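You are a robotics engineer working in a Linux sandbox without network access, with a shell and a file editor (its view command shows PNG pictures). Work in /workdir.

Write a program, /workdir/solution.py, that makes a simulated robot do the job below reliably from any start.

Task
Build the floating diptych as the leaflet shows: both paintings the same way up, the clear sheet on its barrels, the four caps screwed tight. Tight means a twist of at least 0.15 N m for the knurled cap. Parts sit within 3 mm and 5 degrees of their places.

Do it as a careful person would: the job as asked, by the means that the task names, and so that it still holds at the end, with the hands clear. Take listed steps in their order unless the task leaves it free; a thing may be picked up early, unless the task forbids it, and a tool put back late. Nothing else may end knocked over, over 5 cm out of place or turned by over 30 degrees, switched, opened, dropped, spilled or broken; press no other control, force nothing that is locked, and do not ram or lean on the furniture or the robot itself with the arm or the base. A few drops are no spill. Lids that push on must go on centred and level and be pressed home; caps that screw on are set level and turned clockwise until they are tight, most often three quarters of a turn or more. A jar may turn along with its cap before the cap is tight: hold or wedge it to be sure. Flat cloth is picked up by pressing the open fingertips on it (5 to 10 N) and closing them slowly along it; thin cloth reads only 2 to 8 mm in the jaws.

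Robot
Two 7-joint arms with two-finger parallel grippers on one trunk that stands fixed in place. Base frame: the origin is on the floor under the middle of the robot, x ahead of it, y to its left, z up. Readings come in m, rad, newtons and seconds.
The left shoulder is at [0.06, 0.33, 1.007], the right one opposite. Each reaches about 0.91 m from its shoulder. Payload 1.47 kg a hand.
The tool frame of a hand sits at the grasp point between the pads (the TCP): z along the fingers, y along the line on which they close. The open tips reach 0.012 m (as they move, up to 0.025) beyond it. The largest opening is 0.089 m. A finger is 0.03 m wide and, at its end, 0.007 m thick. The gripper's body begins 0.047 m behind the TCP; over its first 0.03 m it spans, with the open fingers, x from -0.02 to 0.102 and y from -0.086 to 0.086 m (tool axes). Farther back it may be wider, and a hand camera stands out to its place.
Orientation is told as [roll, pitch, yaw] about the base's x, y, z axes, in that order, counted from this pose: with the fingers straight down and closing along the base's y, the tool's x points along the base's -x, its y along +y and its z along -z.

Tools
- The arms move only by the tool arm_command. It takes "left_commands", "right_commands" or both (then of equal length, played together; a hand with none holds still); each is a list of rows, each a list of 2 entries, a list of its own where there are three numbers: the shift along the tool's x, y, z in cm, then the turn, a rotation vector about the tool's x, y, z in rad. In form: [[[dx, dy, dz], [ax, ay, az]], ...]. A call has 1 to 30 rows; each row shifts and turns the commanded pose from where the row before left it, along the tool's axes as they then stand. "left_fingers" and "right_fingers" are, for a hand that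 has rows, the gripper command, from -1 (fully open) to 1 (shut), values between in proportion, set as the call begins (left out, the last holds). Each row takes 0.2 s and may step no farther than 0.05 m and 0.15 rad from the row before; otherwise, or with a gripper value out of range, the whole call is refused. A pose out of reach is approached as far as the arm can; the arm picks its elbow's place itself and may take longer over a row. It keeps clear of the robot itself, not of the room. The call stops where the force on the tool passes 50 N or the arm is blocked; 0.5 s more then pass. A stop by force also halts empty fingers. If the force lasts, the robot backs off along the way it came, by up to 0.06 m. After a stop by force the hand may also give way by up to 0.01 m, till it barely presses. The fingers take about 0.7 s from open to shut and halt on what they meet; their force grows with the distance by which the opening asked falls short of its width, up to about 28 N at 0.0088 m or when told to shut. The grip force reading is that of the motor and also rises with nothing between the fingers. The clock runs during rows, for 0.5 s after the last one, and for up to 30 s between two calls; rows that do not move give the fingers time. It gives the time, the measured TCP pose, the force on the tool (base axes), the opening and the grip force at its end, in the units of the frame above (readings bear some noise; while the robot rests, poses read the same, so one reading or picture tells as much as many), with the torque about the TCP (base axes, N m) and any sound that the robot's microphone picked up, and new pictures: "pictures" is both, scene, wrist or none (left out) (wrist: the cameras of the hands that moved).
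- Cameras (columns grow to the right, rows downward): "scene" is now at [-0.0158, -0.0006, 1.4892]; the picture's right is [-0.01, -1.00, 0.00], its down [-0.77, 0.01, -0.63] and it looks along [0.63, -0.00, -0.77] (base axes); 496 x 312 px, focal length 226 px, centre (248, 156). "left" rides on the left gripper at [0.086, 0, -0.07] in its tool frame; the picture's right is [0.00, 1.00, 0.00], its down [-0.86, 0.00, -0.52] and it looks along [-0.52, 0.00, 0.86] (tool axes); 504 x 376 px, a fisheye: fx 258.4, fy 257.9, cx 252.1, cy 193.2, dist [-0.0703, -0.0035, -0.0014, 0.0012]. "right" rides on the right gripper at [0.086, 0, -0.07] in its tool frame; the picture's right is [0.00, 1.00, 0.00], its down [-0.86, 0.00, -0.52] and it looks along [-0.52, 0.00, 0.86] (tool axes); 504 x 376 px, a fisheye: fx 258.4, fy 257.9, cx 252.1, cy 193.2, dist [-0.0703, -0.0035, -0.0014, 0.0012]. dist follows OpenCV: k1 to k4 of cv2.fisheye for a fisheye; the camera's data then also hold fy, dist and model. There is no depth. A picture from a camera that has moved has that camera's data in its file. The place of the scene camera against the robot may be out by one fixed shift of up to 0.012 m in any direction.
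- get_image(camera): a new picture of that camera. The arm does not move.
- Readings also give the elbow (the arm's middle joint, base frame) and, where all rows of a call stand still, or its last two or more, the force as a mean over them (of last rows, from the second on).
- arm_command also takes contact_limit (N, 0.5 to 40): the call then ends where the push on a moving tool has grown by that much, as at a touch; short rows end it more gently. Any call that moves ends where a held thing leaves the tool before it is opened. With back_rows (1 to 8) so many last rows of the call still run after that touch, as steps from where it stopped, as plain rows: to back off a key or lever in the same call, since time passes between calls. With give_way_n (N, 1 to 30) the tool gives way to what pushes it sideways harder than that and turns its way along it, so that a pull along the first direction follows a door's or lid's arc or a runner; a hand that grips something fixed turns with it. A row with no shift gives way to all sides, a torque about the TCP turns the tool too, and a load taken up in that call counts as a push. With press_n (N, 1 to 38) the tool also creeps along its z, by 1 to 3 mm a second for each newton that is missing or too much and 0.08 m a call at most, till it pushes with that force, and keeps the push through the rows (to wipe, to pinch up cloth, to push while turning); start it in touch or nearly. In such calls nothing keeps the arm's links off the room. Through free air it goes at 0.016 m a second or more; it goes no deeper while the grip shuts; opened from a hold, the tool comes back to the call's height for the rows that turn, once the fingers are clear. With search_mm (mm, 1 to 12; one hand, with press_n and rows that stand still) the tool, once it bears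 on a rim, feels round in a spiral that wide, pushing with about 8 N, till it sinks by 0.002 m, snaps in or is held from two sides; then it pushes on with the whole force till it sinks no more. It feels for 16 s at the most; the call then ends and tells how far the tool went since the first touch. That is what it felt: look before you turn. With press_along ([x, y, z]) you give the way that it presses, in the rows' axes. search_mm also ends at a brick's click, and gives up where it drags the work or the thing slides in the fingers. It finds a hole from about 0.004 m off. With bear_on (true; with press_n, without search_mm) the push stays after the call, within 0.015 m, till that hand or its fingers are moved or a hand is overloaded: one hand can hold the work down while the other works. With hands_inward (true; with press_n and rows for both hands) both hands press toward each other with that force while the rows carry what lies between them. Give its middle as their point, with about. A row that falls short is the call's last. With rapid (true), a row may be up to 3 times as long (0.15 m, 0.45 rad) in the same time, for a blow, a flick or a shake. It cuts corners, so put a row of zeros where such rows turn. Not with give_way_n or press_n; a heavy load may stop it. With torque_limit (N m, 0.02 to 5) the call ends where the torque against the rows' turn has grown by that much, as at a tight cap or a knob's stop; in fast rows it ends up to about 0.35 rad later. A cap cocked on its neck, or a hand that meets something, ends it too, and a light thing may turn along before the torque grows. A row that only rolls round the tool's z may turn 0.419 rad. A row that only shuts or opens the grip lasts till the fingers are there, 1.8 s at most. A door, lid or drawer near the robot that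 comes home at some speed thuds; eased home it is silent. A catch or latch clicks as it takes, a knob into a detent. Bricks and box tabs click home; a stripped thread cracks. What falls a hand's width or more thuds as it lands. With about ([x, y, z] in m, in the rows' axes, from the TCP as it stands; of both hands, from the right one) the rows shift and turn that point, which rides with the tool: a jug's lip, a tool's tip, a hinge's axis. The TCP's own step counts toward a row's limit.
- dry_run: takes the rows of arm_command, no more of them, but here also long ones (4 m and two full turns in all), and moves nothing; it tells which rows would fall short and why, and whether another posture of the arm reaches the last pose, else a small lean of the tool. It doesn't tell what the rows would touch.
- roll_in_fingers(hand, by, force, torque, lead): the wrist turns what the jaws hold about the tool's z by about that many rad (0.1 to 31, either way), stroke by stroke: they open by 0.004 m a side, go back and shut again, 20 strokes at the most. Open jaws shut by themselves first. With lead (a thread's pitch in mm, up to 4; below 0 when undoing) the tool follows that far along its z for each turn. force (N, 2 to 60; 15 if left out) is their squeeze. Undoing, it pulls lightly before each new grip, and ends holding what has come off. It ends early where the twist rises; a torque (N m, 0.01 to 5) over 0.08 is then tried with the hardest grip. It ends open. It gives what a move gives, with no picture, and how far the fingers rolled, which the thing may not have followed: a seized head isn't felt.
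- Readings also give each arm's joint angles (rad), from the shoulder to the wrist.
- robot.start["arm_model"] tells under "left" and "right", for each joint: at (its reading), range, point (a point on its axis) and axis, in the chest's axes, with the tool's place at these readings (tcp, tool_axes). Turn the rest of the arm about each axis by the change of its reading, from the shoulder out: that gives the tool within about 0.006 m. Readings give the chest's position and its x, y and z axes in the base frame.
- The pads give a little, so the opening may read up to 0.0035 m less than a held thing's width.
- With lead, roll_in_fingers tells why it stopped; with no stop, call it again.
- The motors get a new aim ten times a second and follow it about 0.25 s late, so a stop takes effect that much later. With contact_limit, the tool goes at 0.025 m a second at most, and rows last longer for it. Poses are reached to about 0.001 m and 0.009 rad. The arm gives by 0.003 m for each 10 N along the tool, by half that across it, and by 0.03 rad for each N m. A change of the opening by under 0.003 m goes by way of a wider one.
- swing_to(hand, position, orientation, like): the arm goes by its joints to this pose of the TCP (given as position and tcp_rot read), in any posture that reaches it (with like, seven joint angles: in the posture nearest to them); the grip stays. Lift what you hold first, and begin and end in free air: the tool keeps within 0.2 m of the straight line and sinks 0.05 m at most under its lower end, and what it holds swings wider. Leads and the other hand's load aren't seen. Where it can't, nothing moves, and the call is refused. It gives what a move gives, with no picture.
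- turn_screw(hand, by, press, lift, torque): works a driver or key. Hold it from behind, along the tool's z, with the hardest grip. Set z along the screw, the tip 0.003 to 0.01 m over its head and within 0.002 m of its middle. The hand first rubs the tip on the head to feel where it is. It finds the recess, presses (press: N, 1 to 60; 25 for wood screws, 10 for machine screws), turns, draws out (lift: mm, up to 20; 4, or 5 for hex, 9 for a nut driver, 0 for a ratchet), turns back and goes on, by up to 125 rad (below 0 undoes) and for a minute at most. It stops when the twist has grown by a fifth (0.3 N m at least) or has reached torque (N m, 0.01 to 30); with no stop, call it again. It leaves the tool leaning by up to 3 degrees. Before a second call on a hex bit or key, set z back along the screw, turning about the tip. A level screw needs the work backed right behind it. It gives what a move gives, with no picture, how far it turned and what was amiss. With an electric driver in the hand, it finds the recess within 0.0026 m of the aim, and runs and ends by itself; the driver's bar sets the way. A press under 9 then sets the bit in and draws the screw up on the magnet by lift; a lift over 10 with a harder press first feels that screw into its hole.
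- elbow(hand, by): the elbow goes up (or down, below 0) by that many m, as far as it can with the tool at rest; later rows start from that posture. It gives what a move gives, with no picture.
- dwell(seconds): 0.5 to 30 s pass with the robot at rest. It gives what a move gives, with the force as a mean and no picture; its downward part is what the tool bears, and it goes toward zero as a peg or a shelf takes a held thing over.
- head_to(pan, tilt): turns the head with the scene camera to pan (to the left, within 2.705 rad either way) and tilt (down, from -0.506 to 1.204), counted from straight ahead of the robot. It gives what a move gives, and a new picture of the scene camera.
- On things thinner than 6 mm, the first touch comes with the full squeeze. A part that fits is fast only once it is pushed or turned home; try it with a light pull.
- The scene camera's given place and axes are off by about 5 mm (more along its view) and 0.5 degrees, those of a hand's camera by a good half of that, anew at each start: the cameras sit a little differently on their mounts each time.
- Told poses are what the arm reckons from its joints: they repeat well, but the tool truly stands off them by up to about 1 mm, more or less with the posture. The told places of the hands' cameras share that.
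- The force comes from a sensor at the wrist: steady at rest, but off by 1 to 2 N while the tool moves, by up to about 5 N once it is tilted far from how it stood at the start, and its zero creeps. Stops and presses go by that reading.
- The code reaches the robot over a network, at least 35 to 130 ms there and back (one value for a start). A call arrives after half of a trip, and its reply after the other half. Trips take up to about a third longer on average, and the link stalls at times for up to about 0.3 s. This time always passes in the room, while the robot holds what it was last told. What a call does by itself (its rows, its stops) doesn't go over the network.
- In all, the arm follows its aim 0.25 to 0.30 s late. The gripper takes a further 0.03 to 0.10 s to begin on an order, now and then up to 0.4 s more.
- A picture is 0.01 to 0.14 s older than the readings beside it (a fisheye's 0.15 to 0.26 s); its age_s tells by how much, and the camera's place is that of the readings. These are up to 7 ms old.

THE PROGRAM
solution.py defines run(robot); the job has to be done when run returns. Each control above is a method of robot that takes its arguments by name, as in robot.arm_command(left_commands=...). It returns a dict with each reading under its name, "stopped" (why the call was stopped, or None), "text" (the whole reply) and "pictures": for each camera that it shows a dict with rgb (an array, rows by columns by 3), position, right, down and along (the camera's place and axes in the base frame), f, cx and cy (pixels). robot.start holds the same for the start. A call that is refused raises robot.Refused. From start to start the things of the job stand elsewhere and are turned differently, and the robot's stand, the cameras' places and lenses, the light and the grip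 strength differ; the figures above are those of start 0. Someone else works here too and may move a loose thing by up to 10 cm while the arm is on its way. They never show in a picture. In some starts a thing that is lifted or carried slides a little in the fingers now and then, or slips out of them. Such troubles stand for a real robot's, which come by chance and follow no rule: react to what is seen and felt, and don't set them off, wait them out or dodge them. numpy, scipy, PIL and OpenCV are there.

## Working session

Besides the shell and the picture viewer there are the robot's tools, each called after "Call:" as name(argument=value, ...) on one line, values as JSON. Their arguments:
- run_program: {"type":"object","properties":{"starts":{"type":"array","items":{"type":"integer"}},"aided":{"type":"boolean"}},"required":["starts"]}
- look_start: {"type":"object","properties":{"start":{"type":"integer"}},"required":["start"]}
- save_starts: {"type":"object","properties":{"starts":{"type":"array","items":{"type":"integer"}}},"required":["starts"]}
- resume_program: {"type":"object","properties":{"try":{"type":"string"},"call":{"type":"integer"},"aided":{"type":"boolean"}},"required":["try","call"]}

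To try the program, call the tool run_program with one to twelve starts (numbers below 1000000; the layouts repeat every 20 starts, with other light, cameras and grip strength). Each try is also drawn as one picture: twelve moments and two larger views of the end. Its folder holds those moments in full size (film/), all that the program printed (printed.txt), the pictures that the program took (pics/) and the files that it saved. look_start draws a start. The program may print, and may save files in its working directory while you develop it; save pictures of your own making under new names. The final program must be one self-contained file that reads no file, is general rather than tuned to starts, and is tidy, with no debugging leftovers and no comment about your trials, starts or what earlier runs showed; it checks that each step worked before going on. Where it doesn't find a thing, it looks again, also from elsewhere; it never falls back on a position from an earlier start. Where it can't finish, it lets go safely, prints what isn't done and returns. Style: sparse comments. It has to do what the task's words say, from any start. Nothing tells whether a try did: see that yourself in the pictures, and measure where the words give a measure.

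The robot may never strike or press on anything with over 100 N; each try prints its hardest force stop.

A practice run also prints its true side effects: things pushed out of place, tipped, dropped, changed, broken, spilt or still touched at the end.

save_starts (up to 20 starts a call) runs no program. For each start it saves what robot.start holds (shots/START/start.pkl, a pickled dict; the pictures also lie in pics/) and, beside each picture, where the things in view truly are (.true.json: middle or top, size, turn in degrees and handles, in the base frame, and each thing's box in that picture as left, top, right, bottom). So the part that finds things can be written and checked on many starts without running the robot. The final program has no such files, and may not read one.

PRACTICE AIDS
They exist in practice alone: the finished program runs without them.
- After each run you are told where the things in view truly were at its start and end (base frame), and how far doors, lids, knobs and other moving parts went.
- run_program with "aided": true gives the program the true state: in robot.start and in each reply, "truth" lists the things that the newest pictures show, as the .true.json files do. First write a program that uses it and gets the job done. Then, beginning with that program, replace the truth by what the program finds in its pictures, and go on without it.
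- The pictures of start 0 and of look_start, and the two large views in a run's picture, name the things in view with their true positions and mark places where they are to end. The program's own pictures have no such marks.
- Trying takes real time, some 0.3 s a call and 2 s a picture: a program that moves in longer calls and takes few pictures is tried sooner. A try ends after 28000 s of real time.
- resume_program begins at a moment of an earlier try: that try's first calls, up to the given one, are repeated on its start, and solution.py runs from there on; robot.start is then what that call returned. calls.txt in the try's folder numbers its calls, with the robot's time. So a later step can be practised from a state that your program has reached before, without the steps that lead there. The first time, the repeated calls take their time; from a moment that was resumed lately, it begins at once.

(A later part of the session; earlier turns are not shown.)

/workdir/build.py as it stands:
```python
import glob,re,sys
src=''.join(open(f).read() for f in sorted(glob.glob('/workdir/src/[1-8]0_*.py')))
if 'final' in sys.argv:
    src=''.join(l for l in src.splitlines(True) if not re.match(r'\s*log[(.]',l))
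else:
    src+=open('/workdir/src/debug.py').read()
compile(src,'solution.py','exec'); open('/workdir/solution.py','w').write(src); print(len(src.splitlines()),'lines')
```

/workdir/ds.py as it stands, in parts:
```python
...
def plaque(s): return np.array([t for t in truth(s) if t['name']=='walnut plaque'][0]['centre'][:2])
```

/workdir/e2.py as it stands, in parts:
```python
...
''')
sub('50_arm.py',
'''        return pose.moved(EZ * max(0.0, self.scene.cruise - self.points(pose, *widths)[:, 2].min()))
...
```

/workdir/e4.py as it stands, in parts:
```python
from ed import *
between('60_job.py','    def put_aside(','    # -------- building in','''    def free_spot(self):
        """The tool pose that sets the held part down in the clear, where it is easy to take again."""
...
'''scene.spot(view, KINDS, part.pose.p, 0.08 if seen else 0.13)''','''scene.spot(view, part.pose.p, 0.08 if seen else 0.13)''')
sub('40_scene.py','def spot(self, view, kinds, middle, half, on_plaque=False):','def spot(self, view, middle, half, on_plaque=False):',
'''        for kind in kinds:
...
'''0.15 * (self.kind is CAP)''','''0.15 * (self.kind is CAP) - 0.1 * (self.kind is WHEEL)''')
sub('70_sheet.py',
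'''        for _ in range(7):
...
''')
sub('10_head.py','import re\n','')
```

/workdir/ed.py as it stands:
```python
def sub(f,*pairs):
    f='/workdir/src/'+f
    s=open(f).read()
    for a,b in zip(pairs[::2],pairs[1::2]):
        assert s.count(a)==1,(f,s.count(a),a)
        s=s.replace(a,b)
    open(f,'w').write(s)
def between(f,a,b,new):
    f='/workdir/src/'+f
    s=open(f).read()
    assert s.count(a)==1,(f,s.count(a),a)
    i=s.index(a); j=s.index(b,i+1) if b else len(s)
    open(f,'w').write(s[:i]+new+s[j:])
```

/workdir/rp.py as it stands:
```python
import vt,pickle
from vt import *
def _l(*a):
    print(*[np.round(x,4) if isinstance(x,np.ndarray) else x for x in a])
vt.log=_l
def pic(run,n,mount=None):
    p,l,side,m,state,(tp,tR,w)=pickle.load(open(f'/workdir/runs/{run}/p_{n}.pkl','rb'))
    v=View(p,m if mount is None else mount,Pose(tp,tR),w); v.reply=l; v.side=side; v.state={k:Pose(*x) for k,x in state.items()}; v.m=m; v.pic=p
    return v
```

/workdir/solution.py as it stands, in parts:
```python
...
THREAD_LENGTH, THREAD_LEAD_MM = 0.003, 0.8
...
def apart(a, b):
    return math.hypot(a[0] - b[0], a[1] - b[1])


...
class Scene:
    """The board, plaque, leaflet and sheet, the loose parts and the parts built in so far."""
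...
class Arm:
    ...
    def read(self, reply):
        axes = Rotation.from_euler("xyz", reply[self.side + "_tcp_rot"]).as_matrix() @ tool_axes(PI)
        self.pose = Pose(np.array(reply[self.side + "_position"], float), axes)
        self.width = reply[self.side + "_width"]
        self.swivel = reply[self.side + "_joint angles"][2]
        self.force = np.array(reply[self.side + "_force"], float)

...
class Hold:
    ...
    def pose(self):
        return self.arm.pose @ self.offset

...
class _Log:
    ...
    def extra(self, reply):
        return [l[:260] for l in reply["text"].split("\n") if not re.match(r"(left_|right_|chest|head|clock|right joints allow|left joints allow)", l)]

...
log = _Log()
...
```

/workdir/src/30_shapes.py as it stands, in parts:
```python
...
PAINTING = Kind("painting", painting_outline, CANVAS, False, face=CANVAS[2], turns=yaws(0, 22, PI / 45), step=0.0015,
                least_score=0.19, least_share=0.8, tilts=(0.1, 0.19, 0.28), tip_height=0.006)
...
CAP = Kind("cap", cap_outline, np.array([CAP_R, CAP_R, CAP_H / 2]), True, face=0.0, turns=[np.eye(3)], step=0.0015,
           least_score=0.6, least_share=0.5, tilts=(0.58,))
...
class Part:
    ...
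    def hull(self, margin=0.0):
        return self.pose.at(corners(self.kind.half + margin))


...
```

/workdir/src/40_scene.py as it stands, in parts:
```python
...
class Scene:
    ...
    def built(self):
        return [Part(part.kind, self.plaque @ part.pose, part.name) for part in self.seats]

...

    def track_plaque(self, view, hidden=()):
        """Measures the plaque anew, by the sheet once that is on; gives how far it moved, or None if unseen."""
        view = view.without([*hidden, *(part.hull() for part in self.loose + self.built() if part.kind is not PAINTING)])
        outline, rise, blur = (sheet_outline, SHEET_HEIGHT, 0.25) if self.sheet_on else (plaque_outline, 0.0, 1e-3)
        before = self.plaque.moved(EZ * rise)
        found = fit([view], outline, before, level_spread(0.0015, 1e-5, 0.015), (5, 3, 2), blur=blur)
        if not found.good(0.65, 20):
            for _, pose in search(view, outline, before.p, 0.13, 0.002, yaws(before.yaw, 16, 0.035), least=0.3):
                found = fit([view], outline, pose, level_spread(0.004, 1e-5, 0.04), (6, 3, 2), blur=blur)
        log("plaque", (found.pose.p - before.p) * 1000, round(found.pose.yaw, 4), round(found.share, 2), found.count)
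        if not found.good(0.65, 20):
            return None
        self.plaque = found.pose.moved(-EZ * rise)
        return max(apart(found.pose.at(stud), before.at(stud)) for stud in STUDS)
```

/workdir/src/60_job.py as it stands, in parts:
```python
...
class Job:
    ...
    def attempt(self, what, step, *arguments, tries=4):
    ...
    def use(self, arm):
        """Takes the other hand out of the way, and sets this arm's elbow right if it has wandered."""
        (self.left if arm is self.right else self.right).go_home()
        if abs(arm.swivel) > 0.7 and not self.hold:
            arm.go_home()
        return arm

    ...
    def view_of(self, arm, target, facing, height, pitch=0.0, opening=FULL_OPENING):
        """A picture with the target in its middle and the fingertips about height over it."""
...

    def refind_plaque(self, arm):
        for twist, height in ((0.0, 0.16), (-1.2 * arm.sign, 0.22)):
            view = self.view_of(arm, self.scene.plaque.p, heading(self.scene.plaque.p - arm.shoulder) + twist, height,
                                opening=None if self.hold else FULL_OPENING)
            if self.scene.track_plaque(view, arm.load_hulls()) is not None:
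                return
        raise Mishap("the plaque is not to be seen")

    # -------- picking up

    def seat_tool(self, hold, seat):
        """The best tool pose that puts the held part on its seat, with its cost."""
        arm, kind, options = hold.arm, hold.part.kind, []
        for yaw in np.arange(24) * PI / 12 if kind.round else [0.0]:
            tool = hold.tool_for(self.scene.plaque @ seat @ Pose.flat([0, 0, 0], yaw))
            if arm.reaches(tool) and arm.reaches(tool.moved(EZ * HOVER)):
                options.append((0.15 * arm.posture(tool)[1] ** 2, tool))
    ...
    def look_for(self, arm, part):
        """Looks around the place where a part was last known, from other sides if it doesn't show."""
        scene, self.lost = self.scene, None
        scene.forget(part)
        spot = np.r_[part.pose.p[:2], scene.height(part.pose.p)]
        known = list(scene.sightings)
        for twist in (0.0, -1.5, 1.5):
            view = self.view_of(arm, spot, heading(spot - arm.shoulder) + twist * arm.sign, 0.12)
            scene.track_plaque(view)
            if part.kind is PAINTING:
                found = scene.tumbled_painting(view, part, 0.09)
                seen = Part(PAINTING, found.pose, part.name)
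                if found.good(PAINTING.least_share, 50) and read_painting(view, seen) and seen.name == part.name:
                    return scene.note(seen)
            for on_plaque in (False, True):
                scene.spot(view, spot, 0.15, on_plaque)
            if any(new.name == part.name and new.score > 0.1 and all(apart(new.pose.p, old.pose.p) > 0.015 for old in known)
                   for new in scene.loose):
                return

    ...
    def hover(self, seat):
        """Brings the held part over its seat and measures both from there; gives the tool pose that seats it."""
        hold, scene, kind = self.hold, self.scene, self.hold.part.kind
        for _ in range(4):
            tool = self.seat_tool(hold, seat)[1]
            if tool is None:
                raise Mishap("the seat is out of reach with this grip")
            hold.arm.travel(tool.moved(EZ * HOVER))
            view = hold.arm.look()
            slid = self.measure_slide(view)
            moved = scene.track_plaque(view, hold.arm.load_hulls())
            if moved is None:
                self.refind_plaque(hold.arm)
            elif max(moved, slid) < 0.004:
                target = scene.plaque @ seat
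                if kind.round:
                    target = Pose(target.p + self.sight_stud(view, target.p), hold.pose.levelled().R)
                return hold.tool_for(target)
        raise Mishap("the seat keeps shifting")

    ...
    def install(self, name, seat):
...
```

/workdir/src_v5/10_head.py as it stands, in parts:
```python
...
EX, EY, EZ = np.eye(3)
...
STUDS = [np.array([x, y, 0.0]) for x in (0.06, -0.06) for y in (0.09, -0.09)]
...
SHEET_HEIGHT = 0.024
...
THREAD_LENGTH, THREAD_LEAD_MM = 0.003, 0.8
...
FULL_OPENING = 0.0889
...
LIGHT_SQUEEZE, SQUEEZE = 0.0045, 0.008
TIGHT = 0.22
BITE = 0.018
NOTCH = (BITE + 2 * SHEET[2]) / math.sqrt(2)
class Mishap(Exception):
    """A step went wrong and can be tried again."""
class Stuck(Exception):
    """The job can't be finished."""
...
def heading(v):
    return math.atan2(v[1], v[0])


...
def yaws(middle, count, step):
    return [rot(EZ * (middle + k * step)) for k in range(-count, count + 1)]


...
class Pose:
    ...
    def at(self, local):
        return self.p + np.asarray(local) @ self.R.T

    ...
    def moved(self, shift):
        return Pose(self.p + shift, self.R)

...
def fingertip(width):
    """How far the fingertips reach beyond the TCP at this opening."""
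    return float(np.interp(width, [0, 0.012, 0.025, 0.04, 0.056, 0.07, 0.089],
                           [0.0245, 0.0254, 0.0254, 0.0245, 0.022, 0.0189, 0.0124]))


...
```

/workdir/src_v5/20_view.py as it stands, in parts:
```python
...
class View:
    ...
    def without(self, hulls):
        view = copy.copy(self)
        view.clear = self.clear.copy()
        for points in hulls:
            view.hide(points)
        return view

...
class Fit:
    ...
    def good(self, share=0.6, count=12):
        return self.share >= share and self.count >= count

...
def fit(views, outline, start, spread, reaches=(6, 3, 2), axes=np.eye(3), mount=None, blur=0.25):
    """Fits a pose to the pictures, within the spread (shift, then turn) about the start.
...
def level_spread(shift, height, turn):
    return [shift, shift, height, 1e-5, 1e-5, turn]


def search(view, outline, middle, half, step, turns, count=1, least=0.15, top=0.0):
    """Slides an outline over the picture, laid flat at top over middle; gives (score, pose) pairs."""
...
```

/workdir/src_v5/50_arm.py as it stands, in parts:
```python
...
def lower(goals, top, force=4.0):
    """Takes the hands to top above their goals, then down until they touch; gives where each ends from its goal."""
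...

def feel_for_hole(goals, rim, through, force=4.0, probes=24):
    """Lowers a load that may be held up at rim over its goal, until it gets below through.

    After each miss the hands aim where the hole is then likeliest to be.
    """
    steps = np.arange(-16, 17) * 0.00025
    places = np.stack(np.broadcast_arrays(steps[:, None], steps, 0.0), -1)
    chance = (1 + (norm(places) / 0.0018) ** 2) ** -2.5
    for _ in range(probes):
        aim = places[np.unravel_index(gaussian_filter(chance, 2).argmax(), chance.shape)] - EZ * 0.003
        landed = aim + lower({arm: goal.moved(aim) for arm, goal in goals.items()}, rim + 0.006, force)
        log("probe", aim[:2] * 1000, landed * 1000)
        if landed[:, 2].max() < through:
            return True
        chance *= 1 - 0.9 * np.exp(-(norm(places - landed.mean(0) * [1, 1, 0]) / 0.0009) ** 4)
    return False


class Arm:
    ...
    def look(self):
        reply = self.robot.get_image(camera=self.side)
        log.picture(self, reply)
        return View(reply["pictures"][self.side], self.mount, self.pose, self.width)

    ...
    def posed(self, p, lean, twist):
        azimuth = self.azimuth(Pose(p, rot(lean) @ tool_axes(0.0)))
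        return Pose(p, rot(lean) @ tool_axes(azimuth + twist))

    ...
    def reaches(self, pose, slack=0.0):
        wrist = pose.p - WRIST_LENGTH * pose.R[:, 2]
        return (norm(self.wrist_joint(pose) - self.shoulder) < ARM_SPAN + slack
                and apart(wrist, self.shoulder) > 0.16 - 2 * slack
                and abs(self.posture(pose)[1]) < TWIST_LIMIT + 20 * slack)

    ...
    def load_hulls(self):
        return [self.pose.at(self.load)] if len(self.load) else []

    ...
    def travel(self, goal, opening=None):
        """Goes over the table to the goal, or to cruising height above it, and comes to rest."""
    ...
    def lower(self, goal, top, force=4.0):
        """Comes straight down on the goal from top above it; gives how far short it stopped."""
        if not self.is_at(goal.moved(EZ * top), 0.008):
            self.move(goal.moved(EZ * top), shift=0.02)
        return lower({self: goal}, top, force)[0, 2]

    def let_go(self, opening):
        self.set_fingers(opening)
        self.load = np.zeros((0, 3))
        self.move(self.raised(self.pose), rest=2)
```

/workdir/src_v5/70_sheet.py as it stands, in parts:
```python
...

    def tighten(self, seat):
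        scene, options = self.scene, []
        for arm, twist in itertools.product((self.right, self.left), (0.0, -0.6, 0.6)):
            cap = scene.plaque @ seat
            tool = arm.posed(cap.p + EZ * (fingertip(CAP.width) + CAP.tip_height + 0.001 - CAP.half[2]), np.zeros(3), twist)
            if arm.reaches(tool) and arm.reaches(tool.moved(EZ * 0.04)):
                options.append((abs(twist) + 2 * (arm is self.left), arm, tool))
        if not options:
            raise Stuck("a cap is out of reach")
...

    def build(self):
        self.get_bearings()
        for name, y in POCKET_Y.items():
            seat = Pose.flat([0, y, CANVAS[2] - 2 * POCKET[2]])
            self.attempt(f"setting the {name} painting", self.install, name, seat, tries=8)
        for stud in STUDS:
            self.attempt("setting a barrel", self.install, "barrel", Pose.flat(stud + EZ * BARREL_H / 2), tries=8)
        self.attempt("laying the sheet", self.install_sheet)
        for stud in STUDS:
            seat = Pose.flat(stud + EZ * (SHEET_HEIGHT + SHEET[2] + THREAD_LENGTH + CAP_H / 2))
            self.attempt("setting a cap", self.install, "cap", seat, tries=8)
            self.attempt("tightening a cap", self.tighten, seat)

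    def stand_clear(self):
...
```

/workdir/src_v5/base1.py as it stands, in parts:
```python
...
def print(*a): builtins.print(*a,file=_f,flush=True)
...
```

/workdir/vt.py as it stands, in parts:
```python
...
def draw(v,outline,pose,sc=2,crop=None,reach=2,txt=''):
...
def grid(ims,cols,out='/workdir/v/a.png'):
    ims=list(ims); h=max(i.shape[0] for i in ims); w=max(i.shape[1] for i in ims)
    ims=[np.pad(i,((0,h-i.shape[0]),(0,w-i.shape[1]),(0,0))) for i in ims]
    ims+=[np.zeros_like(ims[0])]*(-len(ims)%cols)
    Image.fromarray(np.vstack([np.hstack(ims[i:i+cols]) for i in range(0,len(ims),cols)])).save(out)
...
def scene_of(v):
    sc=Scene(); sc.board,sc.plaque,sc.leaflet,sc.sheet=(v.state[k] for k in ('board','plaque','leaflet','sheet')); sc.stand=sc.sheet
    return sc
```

Call:
resume_program(try="runs/019_start103", call=252, aided=true)

```text
start 103: the program ran to its end; ended at 618 s after 68 calls; force stops 0; side effects: none; picture: runs/021_start103/film.png
truly, at the start (base frame, m): summer painting middle [0.406, -0.201, 0.756], turned 139.0 degrees; evening painting middle [0.334, -0.008, 0.756], turned -131.0 degrees; clear cover sheet middle [0.475, 0.32, 0.796], turned -90.0 degrees; spacer barrel middle [0.439, -0.437, 0.749], turned -170.0 degrees; spacer barrel middle [0.295, -0.331, 0.76], turned -171.0 degrees; spacer barrel middle [0.301, -0.133, 0.76], turned -118.0 degrees; spacer barrel middle [0.526, -0.286, 0.76], turned 137.0 degrees; knurled cap middle [0.557, -0.226, 0.756], turned -15.0 degrees; knurled cap middle [0.282, -0.175, 0.752], turned -165.0 degrees; knurled cap middle [0.338, -0.427, 0.753], turned -76.0 degrees; knurled cap middle [0.309, -0.282, 0.756], turned 46.0 degrees; walnut plaque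 middle [0.485, 0.02, 0.774], turned -90.0 degrees; blue work board middle [0.455, 0.02, 0.767], turned -90.0 degrees; diptych leaflet middle [0.74, 0.144, 0.873], turned -93.0 degrees
truly, at the end (base frame, m): summer painting middle [0.486, 0.056, 0.77], turned -90.0 degrees; evening painting middle [0.485, -0.017, 0.77], turned -90.0 degrees; clear cover sheet middle [0.485, 0.019, 0.791], turned -90.0 degrees; spacer barrel middle [0.424, -0.071, 0.778], turned -3.0 degrees; spacer barrel middle [0.425, 0.11, 0.778], turned -171.0 degrees; spacer barrel middle [0.545, -0.07, 0.778], turned -132.0 degrees; spacer barrel middle [0.545, 0.109, 0.778], turned -174.0 degrees; knurled cap middle [0.545, -0.071, 0.8], turned 27.0 degrees; knurled cap middle [0.282, -0.175, 0.752], turned -165.0 degrees; knurled cap middle [0.338, -0.427, 0.753], turned -76.0 degrees; knurled cap middle [0.545, 0.109, 0.8], turned 58.0 degrees; walnut plaque middle [0.485, 0.02, 0.774], turned -90.0 degrees; blue work board middle [0.455, 0.02, 0.767], turned -90.0 degrees; diptych leaflet middle [0.74, 0.144, 0.873], turned -93.0 degrees
({'name': 'knurled cap', 'centre': [0.545, -0.07, 0.8], 'size': [0.025, 0.025, 0.014], 'yaw': 27.0, 'tilt': 0, 'foot_top_z': [0.793, 0.807]}, [-90.0]) [ 0.5452 -0.0708  0.8229]
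tool -11 cap 27.0 sheet [-90.0] T 0.0 [-0.01, -0.01, 0.0] 0.0393 0.0 
tool -11 cap 27.0 sheet [-90.0] T 0.05 [-0.02, -0.01, 0.03] 0.0252 20.0 
tool -16 cap 27.0 sheet [-90.0] T 0.16 [0.11, 0.06, 0.03] 0.0249 19.8 
tool -22 cap 27.0 sheet [-90.0] T 0.11 [0.13, 0.03, 0.04] 0.0252 20.2 
tool -28 cap 26.0 sheet [-90.0] T 0.11 [0.04, 0.02, 0.01] 0.0252 20.0 
tool -34 cap 26.0 sheet [-90.0] T 0.02 [0.06, -0.02, 0.0] 0.0252 19.9 
tool -39 cap 26.0 sheet [-90.0] T 0.05 [0.01, 0.01, -0.01] 0.0252 20.2 
tool -34 cap 27.0 sheet [-90.0] T -0.15 [-0.06, -0.07, -0.03] 0.0252 19.3 
tool -29 cap 27.0 sheet [-90.0] T -0.15 [-0.03, -0.04, 0.0] 0.0252 19.6 
tool -23 cap 27.0 sheet [-90.0] T -0.06 [-0.05, 0.0, -0.05] 0.0252 20.0 
tool -17 cap 27.0 sheet [-90.0] T -0.09 [0.01, -0.03, -0.06] 0.0249 19.7 
tool -11 cap 27.0 sheet [-90.0] T -0.1 [-0.02, 0.0, -0.06] 0.0252 19.2 
tool -11 cap 27.0 sheet [-90.0] T 0.0 [0.0, 0.0, 0.0] 0.0399 0.1
```

```bash
cd /workdir && cat > x4.py <<'EOF'


def _run(robot):
    arm = Arm(robot, "right", Scene())
    def state():
        r = robot.get_image(camera="right")
        t = min((t for t in r["truth"] if "cap" in t["name"]), key=lambda t: apart(t["centre"], arm.pose.p))
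        s = [t["yaw"] for t in r["truth"] if "sheet" in t["name"]]
        return t["yaw"], t["centre"][2], s
    print(state())
    for by, torque in ((3.2, 0.04), (3, 0.04), (3, 0.07), (3, 0.1), (3, 0.12), (3, 0.15), (3, 0.18), (3, 0.22), (3, 0.22), (3, 0.26), (3, 0.3)):
        r = robot.roll_in_fingers(hand="right", by=by, force=20, torque=torque, lead=THREAD_LEAD_MM)
        arm.read(r)
        print(torque, state(), log.extra(r), r["right_ft_torque"])
EOF
python build.py && cat x4.py >> solution.py
```

```text
1908 lines
```

Call:
resume_program(try="runs/019_start103", call=251, aided=true)

```text
start 103: the program ran to its end; ended at 713 s after 23 calls; force stops 0; side effects: none; picture: runs/022_start103/film.png
truly, at the start (base frame, m): summer painting middle [0.406, -0.201, 0.756], turned 139.0 degrees; evening painting middle [0.334, -0.008, 0.756], turned -131.0 degrees; clear cover sheet middle [0.475, 0.32, 0.796], turned -90.0 degrees; spacer barrel middle [0.439, -0.437, 0.749], turned -170.0 degrees; spacer barrel middle [0.295, -0.331, 0.76], turned -171.0 degrees; spacer barrel middle [0.301, -0.133, 0.76], turned -118.0 degrees; spacer barrel middle [0.526, -0.286, 0.76], turned 137.0 degrees; knurled cap middle [0.557, -0.226, 0.756], turned -15.0 degrees; knurled cap middle [0.282, -0.175, 0.752], turned -165.0 degrees; knurled cap middle [0.338, -0.427, 0.753], turned -76.0 degrees; knurled cap middle [0.309, -0.282, 0.756], turned 46.0 degrees; walnut plaque middle [0.485, 0.02, 0.774], turned -90.0 degrees; blue work board middle [0.455, 0.02, 0.767], turned -90.0 degrees; diptych leaflet middle [0.74, 0.144, 0.873], turned -93.0 degrees
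truly, at the end (base frame, m): summer painting middle [0.486, 0.056, 0.77], turned -90.0 degrees; evening painting middle [0.485, -0.017, 0.77], turned -90.0 degrees; clear cover sheet middle [0.485, 0.019, 0.791], turned -90.0 degrees; spacer barrel middle [0.424, -0.07, 0.778], turned -3.0 degrees; spacer barrel middle [0.426, 0.111, 0.778], turned -171.0 degrees; spacer barrel middle [0.545, -0.07, 0.778], turned -132.0 degrees; spacer barrel middle [0.546, 0.11, 0.778], turned -174.0 degrees; knurled cap middle [0.545, -0.07, 0.8], turned 23.0 degrees; knurled cap middle [0.282, -0.175, 0.752], turned -165.0 degrees; knurled cap middle [0.338, -0.427, 0.753], turned -76.0 degrees; knurled cap middle [0.545, 0.11, 0.8], turned 58.0 degrees; walnut plaque middle [0.485, 0.02, 0.774], turned -90.0 degrees; blue work board middle [0.455, 0.02, 0.767], turned -90.0 degrees; diptych leaflet middle [0.74, 0.144, 0.873], turned -93.0 degrees
(-98.0, 0.801, [-90.0])
0.04 (79.0, 0.8, [-90.0]) ['fingers rolled: 3.194', 'strokes: 2'] [-0.01, -0.02, -0.02]
0.04 (54.0, 0.8, [-90.0]) ['fingers rolled: 0.297', 'strokes: 2', 'stopped: the twist at the wrist rose to the torque asked for'] [-0.04, -0.12, -0.01]
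0.07 (45.0, 0.8, [-90.0]) ['fingers rolled: 0.017', 'strokes: 2', 'stopped: the twist at the wrist rose to the torque asked for'] [0.0, -0.05, -0.01]
0.1 (41.0, 0.8, [-90.0]) ['fingers rolled: 0.017', 'strokes: 2', 'stopped: the twist at the wrist rose to the torque asked for'] [0.03, -0.12, -0.01]
0.12 (37.0, 0.8, [-90.0]) ['fingers rolled: 0.017', 'strokes: 2', 'stopped: the twist at the wrist rose to the torque asked for'] [-0.07, -0.03, -0.01]
0.15 (33.0, 0.8, [-90.0]) ['fingers rolled: 0.017', 'strokes: 2', 'stopped: the twist at the wrist rose to the torque asked for'] [-0.07, -0.09, 0.0]
0.18 (30.0, 0.8, [-90.0]) ['fingers rolled: 0.017', 'strokes: 2', 'stopped: the twist at the wrist rose to the torque asked for'] [-0.01, -0.13, -0.01]
0.22 (26.0, 0.8, [-90.0]) ['fingers rolled: 2.164', 'strokes: 5', 'stopped: the twist at the wrist rose to the torque asked for'] [0.0, -0.05, 0.0]
0.22 (25.0, 0.8, [-90.0]) ['fingers rolled: 0.384', 'strokes: 2', 'stopped: the twist at the wrist rose to the torque asked for'] [-0.03, -0.07, -0.01]
0.26 (24.0, 0.8, [-90.0]) ['fingers rolled: 3.002', 'strokes: 3'] [-0.01, -0.07, 0.0]
0.3 (23.0, 0.8, [-90.0]) ['fingers rolled: 3.002', 'strokes: 3'] [-0.04, -0.01, -0.01]
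```

```bash
cd /workdir; for s in 104 100 101 105; do echo == $s; python - <<EOF
import re
L=[l.rstrip() for l in open('runs/019_start$s/log.txt') if '   move' not in l]
blocks=[];
for l in L:
    if ' == ' in l: blocks.append([])
    if blocks: blocks[-1].append(l)
for b in blocks:
    if sum('probe' in l for l in b)>=7:
        for l in b:
            if re.search('plan|grip|plaque|stud|probe|seated',l): print(l[:170])
EOF
done
```

```text
== 104
148 plan barrel B [0.6554 -0.1707 0.7600] right 0.04 True lean/twist ([-0.0000 0.0000 0.0000] 0.7858) 0.036
155 grip rest [1.8 0.3 0.0] 1 29 0.0184
158 grip air [-0.1962 -0.0091 0.0396] 1 29 | [0.0294 -0.0073 0.0582] [0.0001 -0.0245 0.0000] 1 29
158 plaque [0.7589 0.7437 -0.0003] 0.0014 0.99 81
158 stud [0.2648 0.4898 -0.0000] 0.86 31
161 probe [0.0000 0.0000] [0.1 -0.7 31.9]
162 probe [0.0000 0.5000] [0.5 0.3 31.7]
163 probe [-0.7500 0.2500] [-0.8 0.7 31.6]
164 probe [-1.0000 -0.5000] [-1.3 -0.7 31.0]
165 probe [0.5000 1.2500] [0.8 1.4 31.6]
166 probe [1.2500 -0.5000] [1.4 -0.2 31.3]
167 probe [0.5 -1.5] [-0.3 -1.8 31.4]
168 probe [-0.5 1.5] [-0.4 1.5 31.5]
169 probe [1.0 -1.5] [1.4 -0.9 31.5]
170 probe [-0.5000 0.0000] [-0.1 0.2 31.3]
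171 probe [-2.0 0.5] [-2.1 -0.2 30.9]
172 probe [2.0 0.8] [2.4 1.1 31.4]
173 probe [-1.8 1.2] [-2.6 1.4 31.5]
174 probe [0.8 -2.0] [1.7 -1.8 31.4]
175 probe [-1.5 1.5] [-1.7 1.7 31.4]
176 probe [0.2 2.5] [0.6 2.6 31.4]
177 probe [-1.5 -1.8] [-2.1 -1.5 -0.8]
180 plaque [-0.6205 0.0023 0.0005] 0.0018 1 68
180 seated? barrel [0.0136 -0.3688 0.0000] [0.0000 -0.0000 0.0000] 0.96 23
== 100
140 plan barrel L [0.7942 -0.3255 0.7491] right 3.08 False lean/twist ([-0.0088 -0.1497 0.0000] -0.0684) 0.036
152 plan barrel L [0.6349 -0.1541 0.7581] right 0.02 False lean/twist ([-0.0435 0.1436 0.0000] -0.002605) 0.036
164 plan barrel B [0.6349 -0.1541 0.7596] right 0.01 True lean/twist ([0.0000 -0.0000 0.0000] 0.03003) 0.036
171 grip rest [0.7241 0.2869 0.0002] 1 29 0.0185
174 grip air [-0.2887 0.0127 -0.0238] 0.97 28 | [0.3369 0.0139 -0.3769] [0.0001 -0.0213 0.0000] 0.97 28
174 plaque [-0.4607 0.9427 -0.0011] 0.0051 0.94 76
174 stud [0.5708 0.2519 -0.0000] 0.86 31
177 probe [0.0000 0.0000] [-0.1 -0.3 32.1]
178 probe [0.2500 0.7500] [1.1 1.5 32.7]
179 probe [-0.2500 0.7500] [-0.7 -0.7 30.9]
180 probe [-0.2500 0.7500] [-0.0 2.1 32.3]
181 probe [0.7500 0.2500] [0.4 -0.4 31.2]
182 probe [-0.5000 0.7500] [0.5 1.8 32.4]
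183 probe [-0.5000 0.7500] [-0.8 0.5 32.3]
184 probe [1.2500 0.2500] [1.3 0.5 32.2]
185 probe [0.8 -1.5] [0.8 -2.3 32.5]
186 probe [1.2500 -1.0000] [0.7687 -1.0188 -0.4097]
189 plaque [0.5006 0.1920 -0.0014] 0.008 1 76
189 seated? barrel [0.3754 -0.2494 0.0000] [0.0000 0.0000 0.0000] 0.96 23
== 101
121 plan barrel B [0.6575 -0.2763 0.7599] right 0.03 True lean/twist ([-0.0000 0.0000 0.0000] -0.0896) 0.036
127 grip rest [0.9589 -0.6917 0.0002] 1 28 0.0183
130 grip air [-0.2954 0.1359 -0.0309] 1 28 | [0.1160 0.1382 -0.2561] [0.0001 -0.0152 0.0000] 1 29
130 plaque [0.7743 1.0380 -0.0004] 0.0016 0.77 83
130 stud [0.1072 -0.5263 -0.0000] 0.81 29
133 probe [0.0000 0.0000] [0.5 0.7 32.9]
134 probe [-0.2500 -0.2500] [-0.5 -0.4 32.2]
135 probe [0.7500 -0.5000] [0.3 -0.7 32.1]
136 probe [-0.7500 0.7500] [-0.3 -0.1 32.5]
137 probe [-1.0000 1.0000] [-0.2 2.0 32.8]
138 probe [1.2500 -0.2500] [0.7 -0.6 32.2]
139 probe [-1.2500 0.7500] [-1.3 1.4 32.8]
140 probe [1.5 0.2] [2.3 -0.3 32.7]
141 probe [-1.5 0.0] [-2.2 -0.1 11.5]
145 plaque [-0.5 -1.4 0.0] 0.0029 0.99 93
145 seated? barrel [-1.0 1.4 0.0] [-0.0000 -0.0000 0.0000] 0.92 22
== 105
56 plan summer P [0.2424 -0.1016 0.7565] right 0.4 True lean/twist ([0.0000 0.0000 -0.0000] 0.4702) 0.073
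62 grip rest [-0.9276 0.1215 0.0002] 0.93 77 0.0562
65 grip air [0.4548 -0.0313 -0.0687] 0.81 67 | [0.4180 -0.0879 -0.2767] [0.0045 -0.0090 0.0029] 0.84 70
65 plaque [0.1315 0.3508 0.0004] 0.0012 0.98 95
68 probe [0.0000 0.0000] [-0.0 0.2 4.8]
69 probe [0.2500 -0.7500] [-0.8 -1.3 4.6]
70 probe [0.7500 -0.5000] [2.1 -0.5 3.4]
71 probe [0.5000 -0.7500] [1.1 -0.2 3.2]
72 probe [-1.0000 0.2500] [-1.4 0.1 4.0]
73 probe [0.2500 1.2500] [-0.1 0.9 4.1]
74 probe [0.2500 -1.0000] [0.8503 -1.0748 0.3054]
77 plaque [-0.1182 -0.4448 0.0023] 0.0024 0.97 111
77 seated? painting [-0.9799 -0.2029 -0.6124] [0.2783 0.0134 0.2121] 1 123
```

```bash
cd /workdir && grep -h "^[0-9]* plaque" runs/019_*/log.txt runs/014_*/log.txt runs/015_*/log.txt | awk '{print $(NF-1), $NF}' | sort -n | awk '{n++; if (n<=25) printf "%s/%s ", $1, $2} END {print n}'; grep -H "^[0-9]* plaque" runs/019_*/log.txt runs/01[456]_*/log.txt | awk '$(NF-1)<0.7' | cut -c1-120 | head -30; grep -h "seated?" runs/019_*/log.txt runs/014_*/log.txt runs/015_*/log.txt | awk '{print $3, $(NF-1), $NF}' | sort -k2 -n | head -24 | tr '\n' ';'; echo;  grep -h "^[0-9]* cap " runs/019_*/log.txt | awk '{print $(NF-1)}' | sort -n | head -8 | tr '\n' ' '
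```

```text
0/0 0/0 0.51/59 0.68/43 0.68/50 0.69/42 0.75/68 0.76/19 0.76/38 0.77/83 0.8/39 0.8/77 0.82/36 0.82/46 0.82/80 0.84/38 0.84/80 0.85/11 0.85/41 0.86/32 0.86/70 0.87/33 0.87/59 0.87/72 0.87/72 432
runs/019_start101/log.txt:59 plaque [0.0000 0.0000 0.0000] 0.0005 0 0
runs/019_start102/log.txt:150 plaque [-0.9318 0.4984 0.0005] 0.0001 0.69 42
runs/019_start103/log.txt:258 plaque [-0.3 41.0 0.0] -0.0456 0.68 50
runs/019_start105/log.txt:93 plaque [-0.0356 0.1667 0.0035] -0.0026 0.51 59
runs/014_start52/log.txt:104 plaque [0.0000 0.0000 0.0000] 0 0 0
runs/014_start59/log.txt:102 plaque [0.0 1.4 0.0] -0.0012 0.68 43
runs/016_start1020/log.txt:260 plaque [-0.9545 0.7382 -0.0001] -0.0017 0.68 68
cap 0 0;cap 0 0;painting 0.64 87;cap 0.65 26;painting 0.66 76;cap 0.7 28;cap 0.72 29;cap 0.75 30;cap 0.75 30;cap 0.78 31;cap 0.78 31;cap 0.78 31;cap 0.78 31;cap 0.78 31;cap 0.8 32;cap 0.8 32;cap 0.8 32;cap 0.82 33;cap 0.82 33;cap 0.82 33;cap 0.82 33;cap 0.82 33;cap 0.82 33;cap 0.82 33;
0.7 0.75 0.75 0.75 0.75 0.78 0.78 0.78 
```

```bash
cd /workdir && grep -B3 -A4 "^93 plaque" runs/019_start105/log.txt | grep -v "   move" | cut -c1-160; grep -B3 "^150 plaque" runs/019_start102/log.txt | grep pic; grep -B3 "^130 plaque" runs/019_start101/log.txt | grep pic;  grep -B3 "^260 plaque" runs/016_start1020/log.txt | grep pic; cat > t57.py <<'EOF'
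from rp import *
import re
ims=[]
for run,call in (('019_start105',93),('019_start102',150),('019_start101',130),('016_start1020',260)):
    n=[int(l.split()[2]) for l in open(f'runs/{run}/log.txt') if l.startswith(f'{call}    pic')][0]
    v=pic(run,n); sc=scene_of(v)
    f=fit([v],plaque_outline,sc.plaque,level_spread(0.0015, 1e-5, 0.015), (5, 3, 2), blur=1e-3)
    ims.append(draw(v,plaque_outline,f.pose,2,txt=run)[:620,:])
grid(ims,2)
im=Image.open('v/a.png'); im.resize((im.width*2//3,im.height*2//3),Image.LANCZOS).save('v/a.png')
EOF
python t57.py
```

```text
93    pic 24 right
93 plaque [-0.0356 0.1667 0.0035] -0.0026 0.51 59
93 seated? painting [0.7416 -0.6006 0.0362] [0.1847 0.3515 0.3729] 1 123
93 == setting a barrel
93 plan barrel B [0.3557 -0.3643 0.7510] right 0.02 True lean/twist ([-0.0000 0.0000 0.0000] -0.1472) 0.036
150    pic 40 right
130    pic 37 right
260    pic 56 right
```

View /workdir/v/a.png

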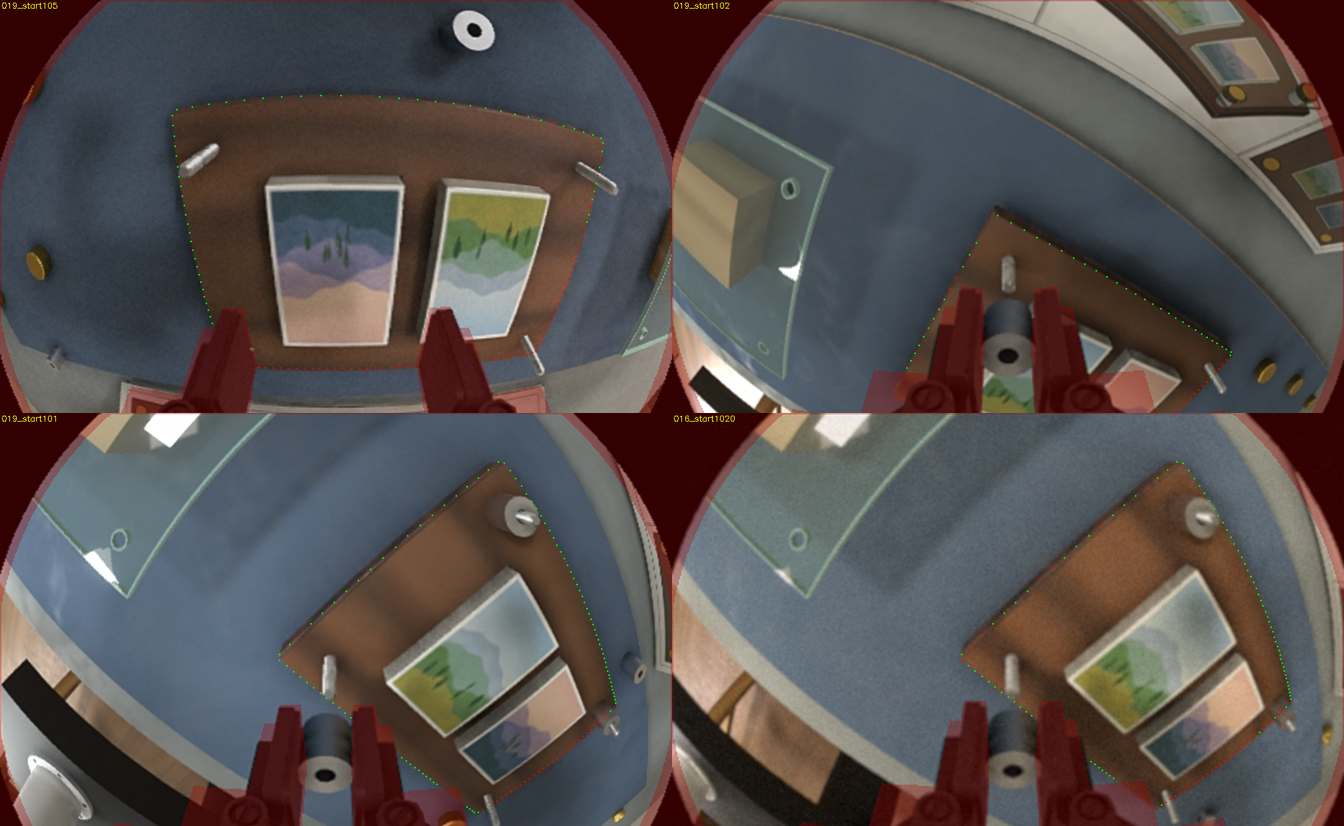

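```bash
cd /workdir && python - <<'EOF'
from ed import *
between('40_scene.py','    def track_plaque(',None,'''    def track_plaque(self, view, hidden=(), anywhere=False):
        """Measures the plaque anew, by the sheet once that is on; gives how far it moved, or None if unseen.

        Only a view of the whole plaque will do to search for it anywhere.
        """
        view = view.without([*hidden, *(part.hull() for part in self.loose + self.built() if part.kind is not PAINTING)])
        outline, rise, blur = (sheet_outline, SHEET_HEIGHT, 0.25) if self.sheet_on else (plaque_outline, 0.0, 1e-3)
        before = self.plaque.moved(EZ * rise)
        fits = [fit([view], outline, before, level_spread(0.0015, 1e-5, 0.015), (5, 3, 2), blur=blur)]
        if anywhere:
            for _, pose in search(view, outline, before.p, 0.13, 0.002, yaws(before.yaw, 16, 0.035), 3, least=0.3):
                fits.append(fit([view], outline, pose, level_spread(0.004, 1e-5, 0.04), (6, 3, 2), blur=blur))
        found = max(fits, key=Fit.support)
        log("plaque", (found.pose.p - before.p) * 1000, round(found.pose.yaw, 4), round(found.share, 2), found.count)
        if not found.good(0.7, 60 if anywhere else 20):
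            return None
        self.plaque = found.pose.moved(-EZ * rise)
        return max(apart(found.pose.at(stud), before.at(stud)) for stud in STUDS)
''')
between('60_job.py','    def refind_plaque(','    # -------- picking up','''    def refind_plaque(self, arm):
        scene = self.scene
        for twist, height in ((0.0, 0.16), (-1.2, 0.2), (1.2, 0.24)):
            view = self.view_of(arm, scene.plaque.p, heading(scene.plaque.p - arm.shoulder) + twist * arm.sign, height,
                                opening=None if self.hold else FULL_OPENING)
            if scene.track_plaque(view, arm.load_hulls(), anywhere=True) is not None:
                return
        raise Mishap("the plaque is not to be seen")

''')
sub('60_job.py','''        hold, scene, kind = self.hold, self.scene, self.hold.part.kind
        for _ in range(4):
''','''        hold, scene, kind, refound = self.hold, self.scene, self.hold.part.kind, False
        for _ in range(4):
''','''            if moved is None:
                self.refind_plaque(hold.arm)
            elif max(moved, slid) < 0.004:
''','''            if moved is None and not refound:
                self.refind_plaque(hold.arm)
                refound = True
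            elif max(moved or 0.0, slid) < 0.004:
''','''            scene.track_plaque(view)
            place = scene.plaque @ seat
''','''            if scene.track_plaque(view) is None and not again:
                self.refind_plaque(arm)
                continue
            place = scene.plaque @ seat
''')
between('70_sheet.py','    def tighten(','    def build(','''    def over_cap(self, seat):
        """Brings a hand over the cap on this seat; gives the arm and the tool pose that grips the cap."""
        scene, height = self.scene, fingertip(CAP.width) + CAP.tip_height + 0.001 - CAP.half[2]
        for again in (False, True):
            place = scene.plaque @ seat
            options = [(arm, arm.posed(place.p + EZ * height, 0 * EZ, twist))
                       for arm in (self.right, self.left) for twist in (0.0, -0.6, 0.6)]
            options = [(arm, tool) for arm, tool in options if arm.reaches(tool) and arm.reaches(tool.moved(EZ * 0.04))]
            if not options:
                raise Stuck("a cap is out of reach")
            arm, tool = options[0]
            self.use(arm).travel(tool.moved(EZ * 0.055), CAP.width + 0.017)
            view = arm.look()
            if scene.track_plaque(view) is None and not again:
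                self.refind_plaque(arm)
                continue
            cap = fit([view], cap_outline, scene.plaque @ seat, level_spread(0.002, 1e-5, 1e-5), (4, 3, 2))
            log("cap", (cap.pose.p - (scene.plaque @ seat).p) * 1000, round(cap.share, 2), cap.count)
            if cap.good(0.35):
                return arm, Pose(np.r_[cap.pose.p[:2], tool.p[2]], tool.R)
        scene.seats.pop()
        self.lost = arm, Part(CAP, place, "cap")
        raise Mishap("the cap is off its stud")

    def tighten(self, seat):
        """Runs a cap down its thread to the full twist; short turns then show that it stays fast."""
        arm, tool = self.over_cap(seat)
        if arm.lower(tool, 0.016, force=5) > 0.003:
            raise Mishap("the fingers met something at the cap")
        stops = 0
        for run_down in (15.0, 5.5, *[0.0] * 14):
            by, torque = (run_down, TIGHT) if run_down and not stops else (1.5, PROOF)
            reply = self.robot.roll_in_fingers(hand=arm.side, by=by, force=20, torque=torque, lead=THREAD_LEAD_MM)
            arm.read(reply)
            log("roll", arm.side, arm.pose.p, reply["clock"], log.extra(reply))
            stops += "torque asked" in reply["text"]
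            if stops == 2:
                return arm.let_go(CAP.width + 0.017)
        raise Mishap("the cap turns without getting tight")

    def screw_on(self, seat):
        if self.scene.seats[-1].pose is not seat:
            self.install("cap", seat)
        self.tighten(seat)
        seat.p[2] -= THREAD_LENGTH

''')
sub('70_sheet.py','''            self.attempt("setting a cap", self.install, "cap", seat, tries=8)
            self.attempt("tightening a cap", self.tighten, seat)
''','''            self.attempt("screwing a cap on", self.screw_on, seat, tries=10)
''')
sub('10_head.py','TIGHT = 0.22\n','TIGHT, PROOF = 0.22, 0.19\n')
sub('50_arm.py','probes=24','probes=30')
EOF
python build.py; python chk.py | grep -v "unused local"; cat sm.py | head -30
```

```text
1925 lines
unused globals []
long lines 36
import sys,glob,re
for d in sorted(glob.glob(f'/workdir/runs/{sys.argv[1]}_start*')):
    L=open(d+'/log.txt').read().split('\n')
    out=[];n=0;cur=''
    for l in L:
        m=re.match(r'\d+ == (.*)',l)
        if m:
            if n: out.append(f'{cur}{n}')
            n=0;t=m.group(1);cur='P' if 'painting' in t else 'B' if 'barrel' in t else 'S' if 'sheet' in t else 'C'
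        if re.match(r'\d+ probe',l): n+=1
    rolls=[];r=0
    for l in L:
        m=re.search(r'fingers rolled: (-?[\d.]+)',l)
        if m: r+=float(m.group(1))
        if m and 'stopped' in l: rolls.append(round(r,1));r=0
    sw=max([abs(float(x)) for l in L for x in re.findall(r' q \(\S+ \S+ ([-\d.]+)\)',l)] or [0])
    print(d.split('start')[-1],' '.join(out),'rolls',rolls,'swivel',sw,'surveys',sum(' survey ' in l for l in L),'aside',sum(' aside ' in l for l in L))
    for l in L:
        if re.search('MISHAP|SOUND|CRASH|SLID|Error',l): print('    ',l[:150])
```

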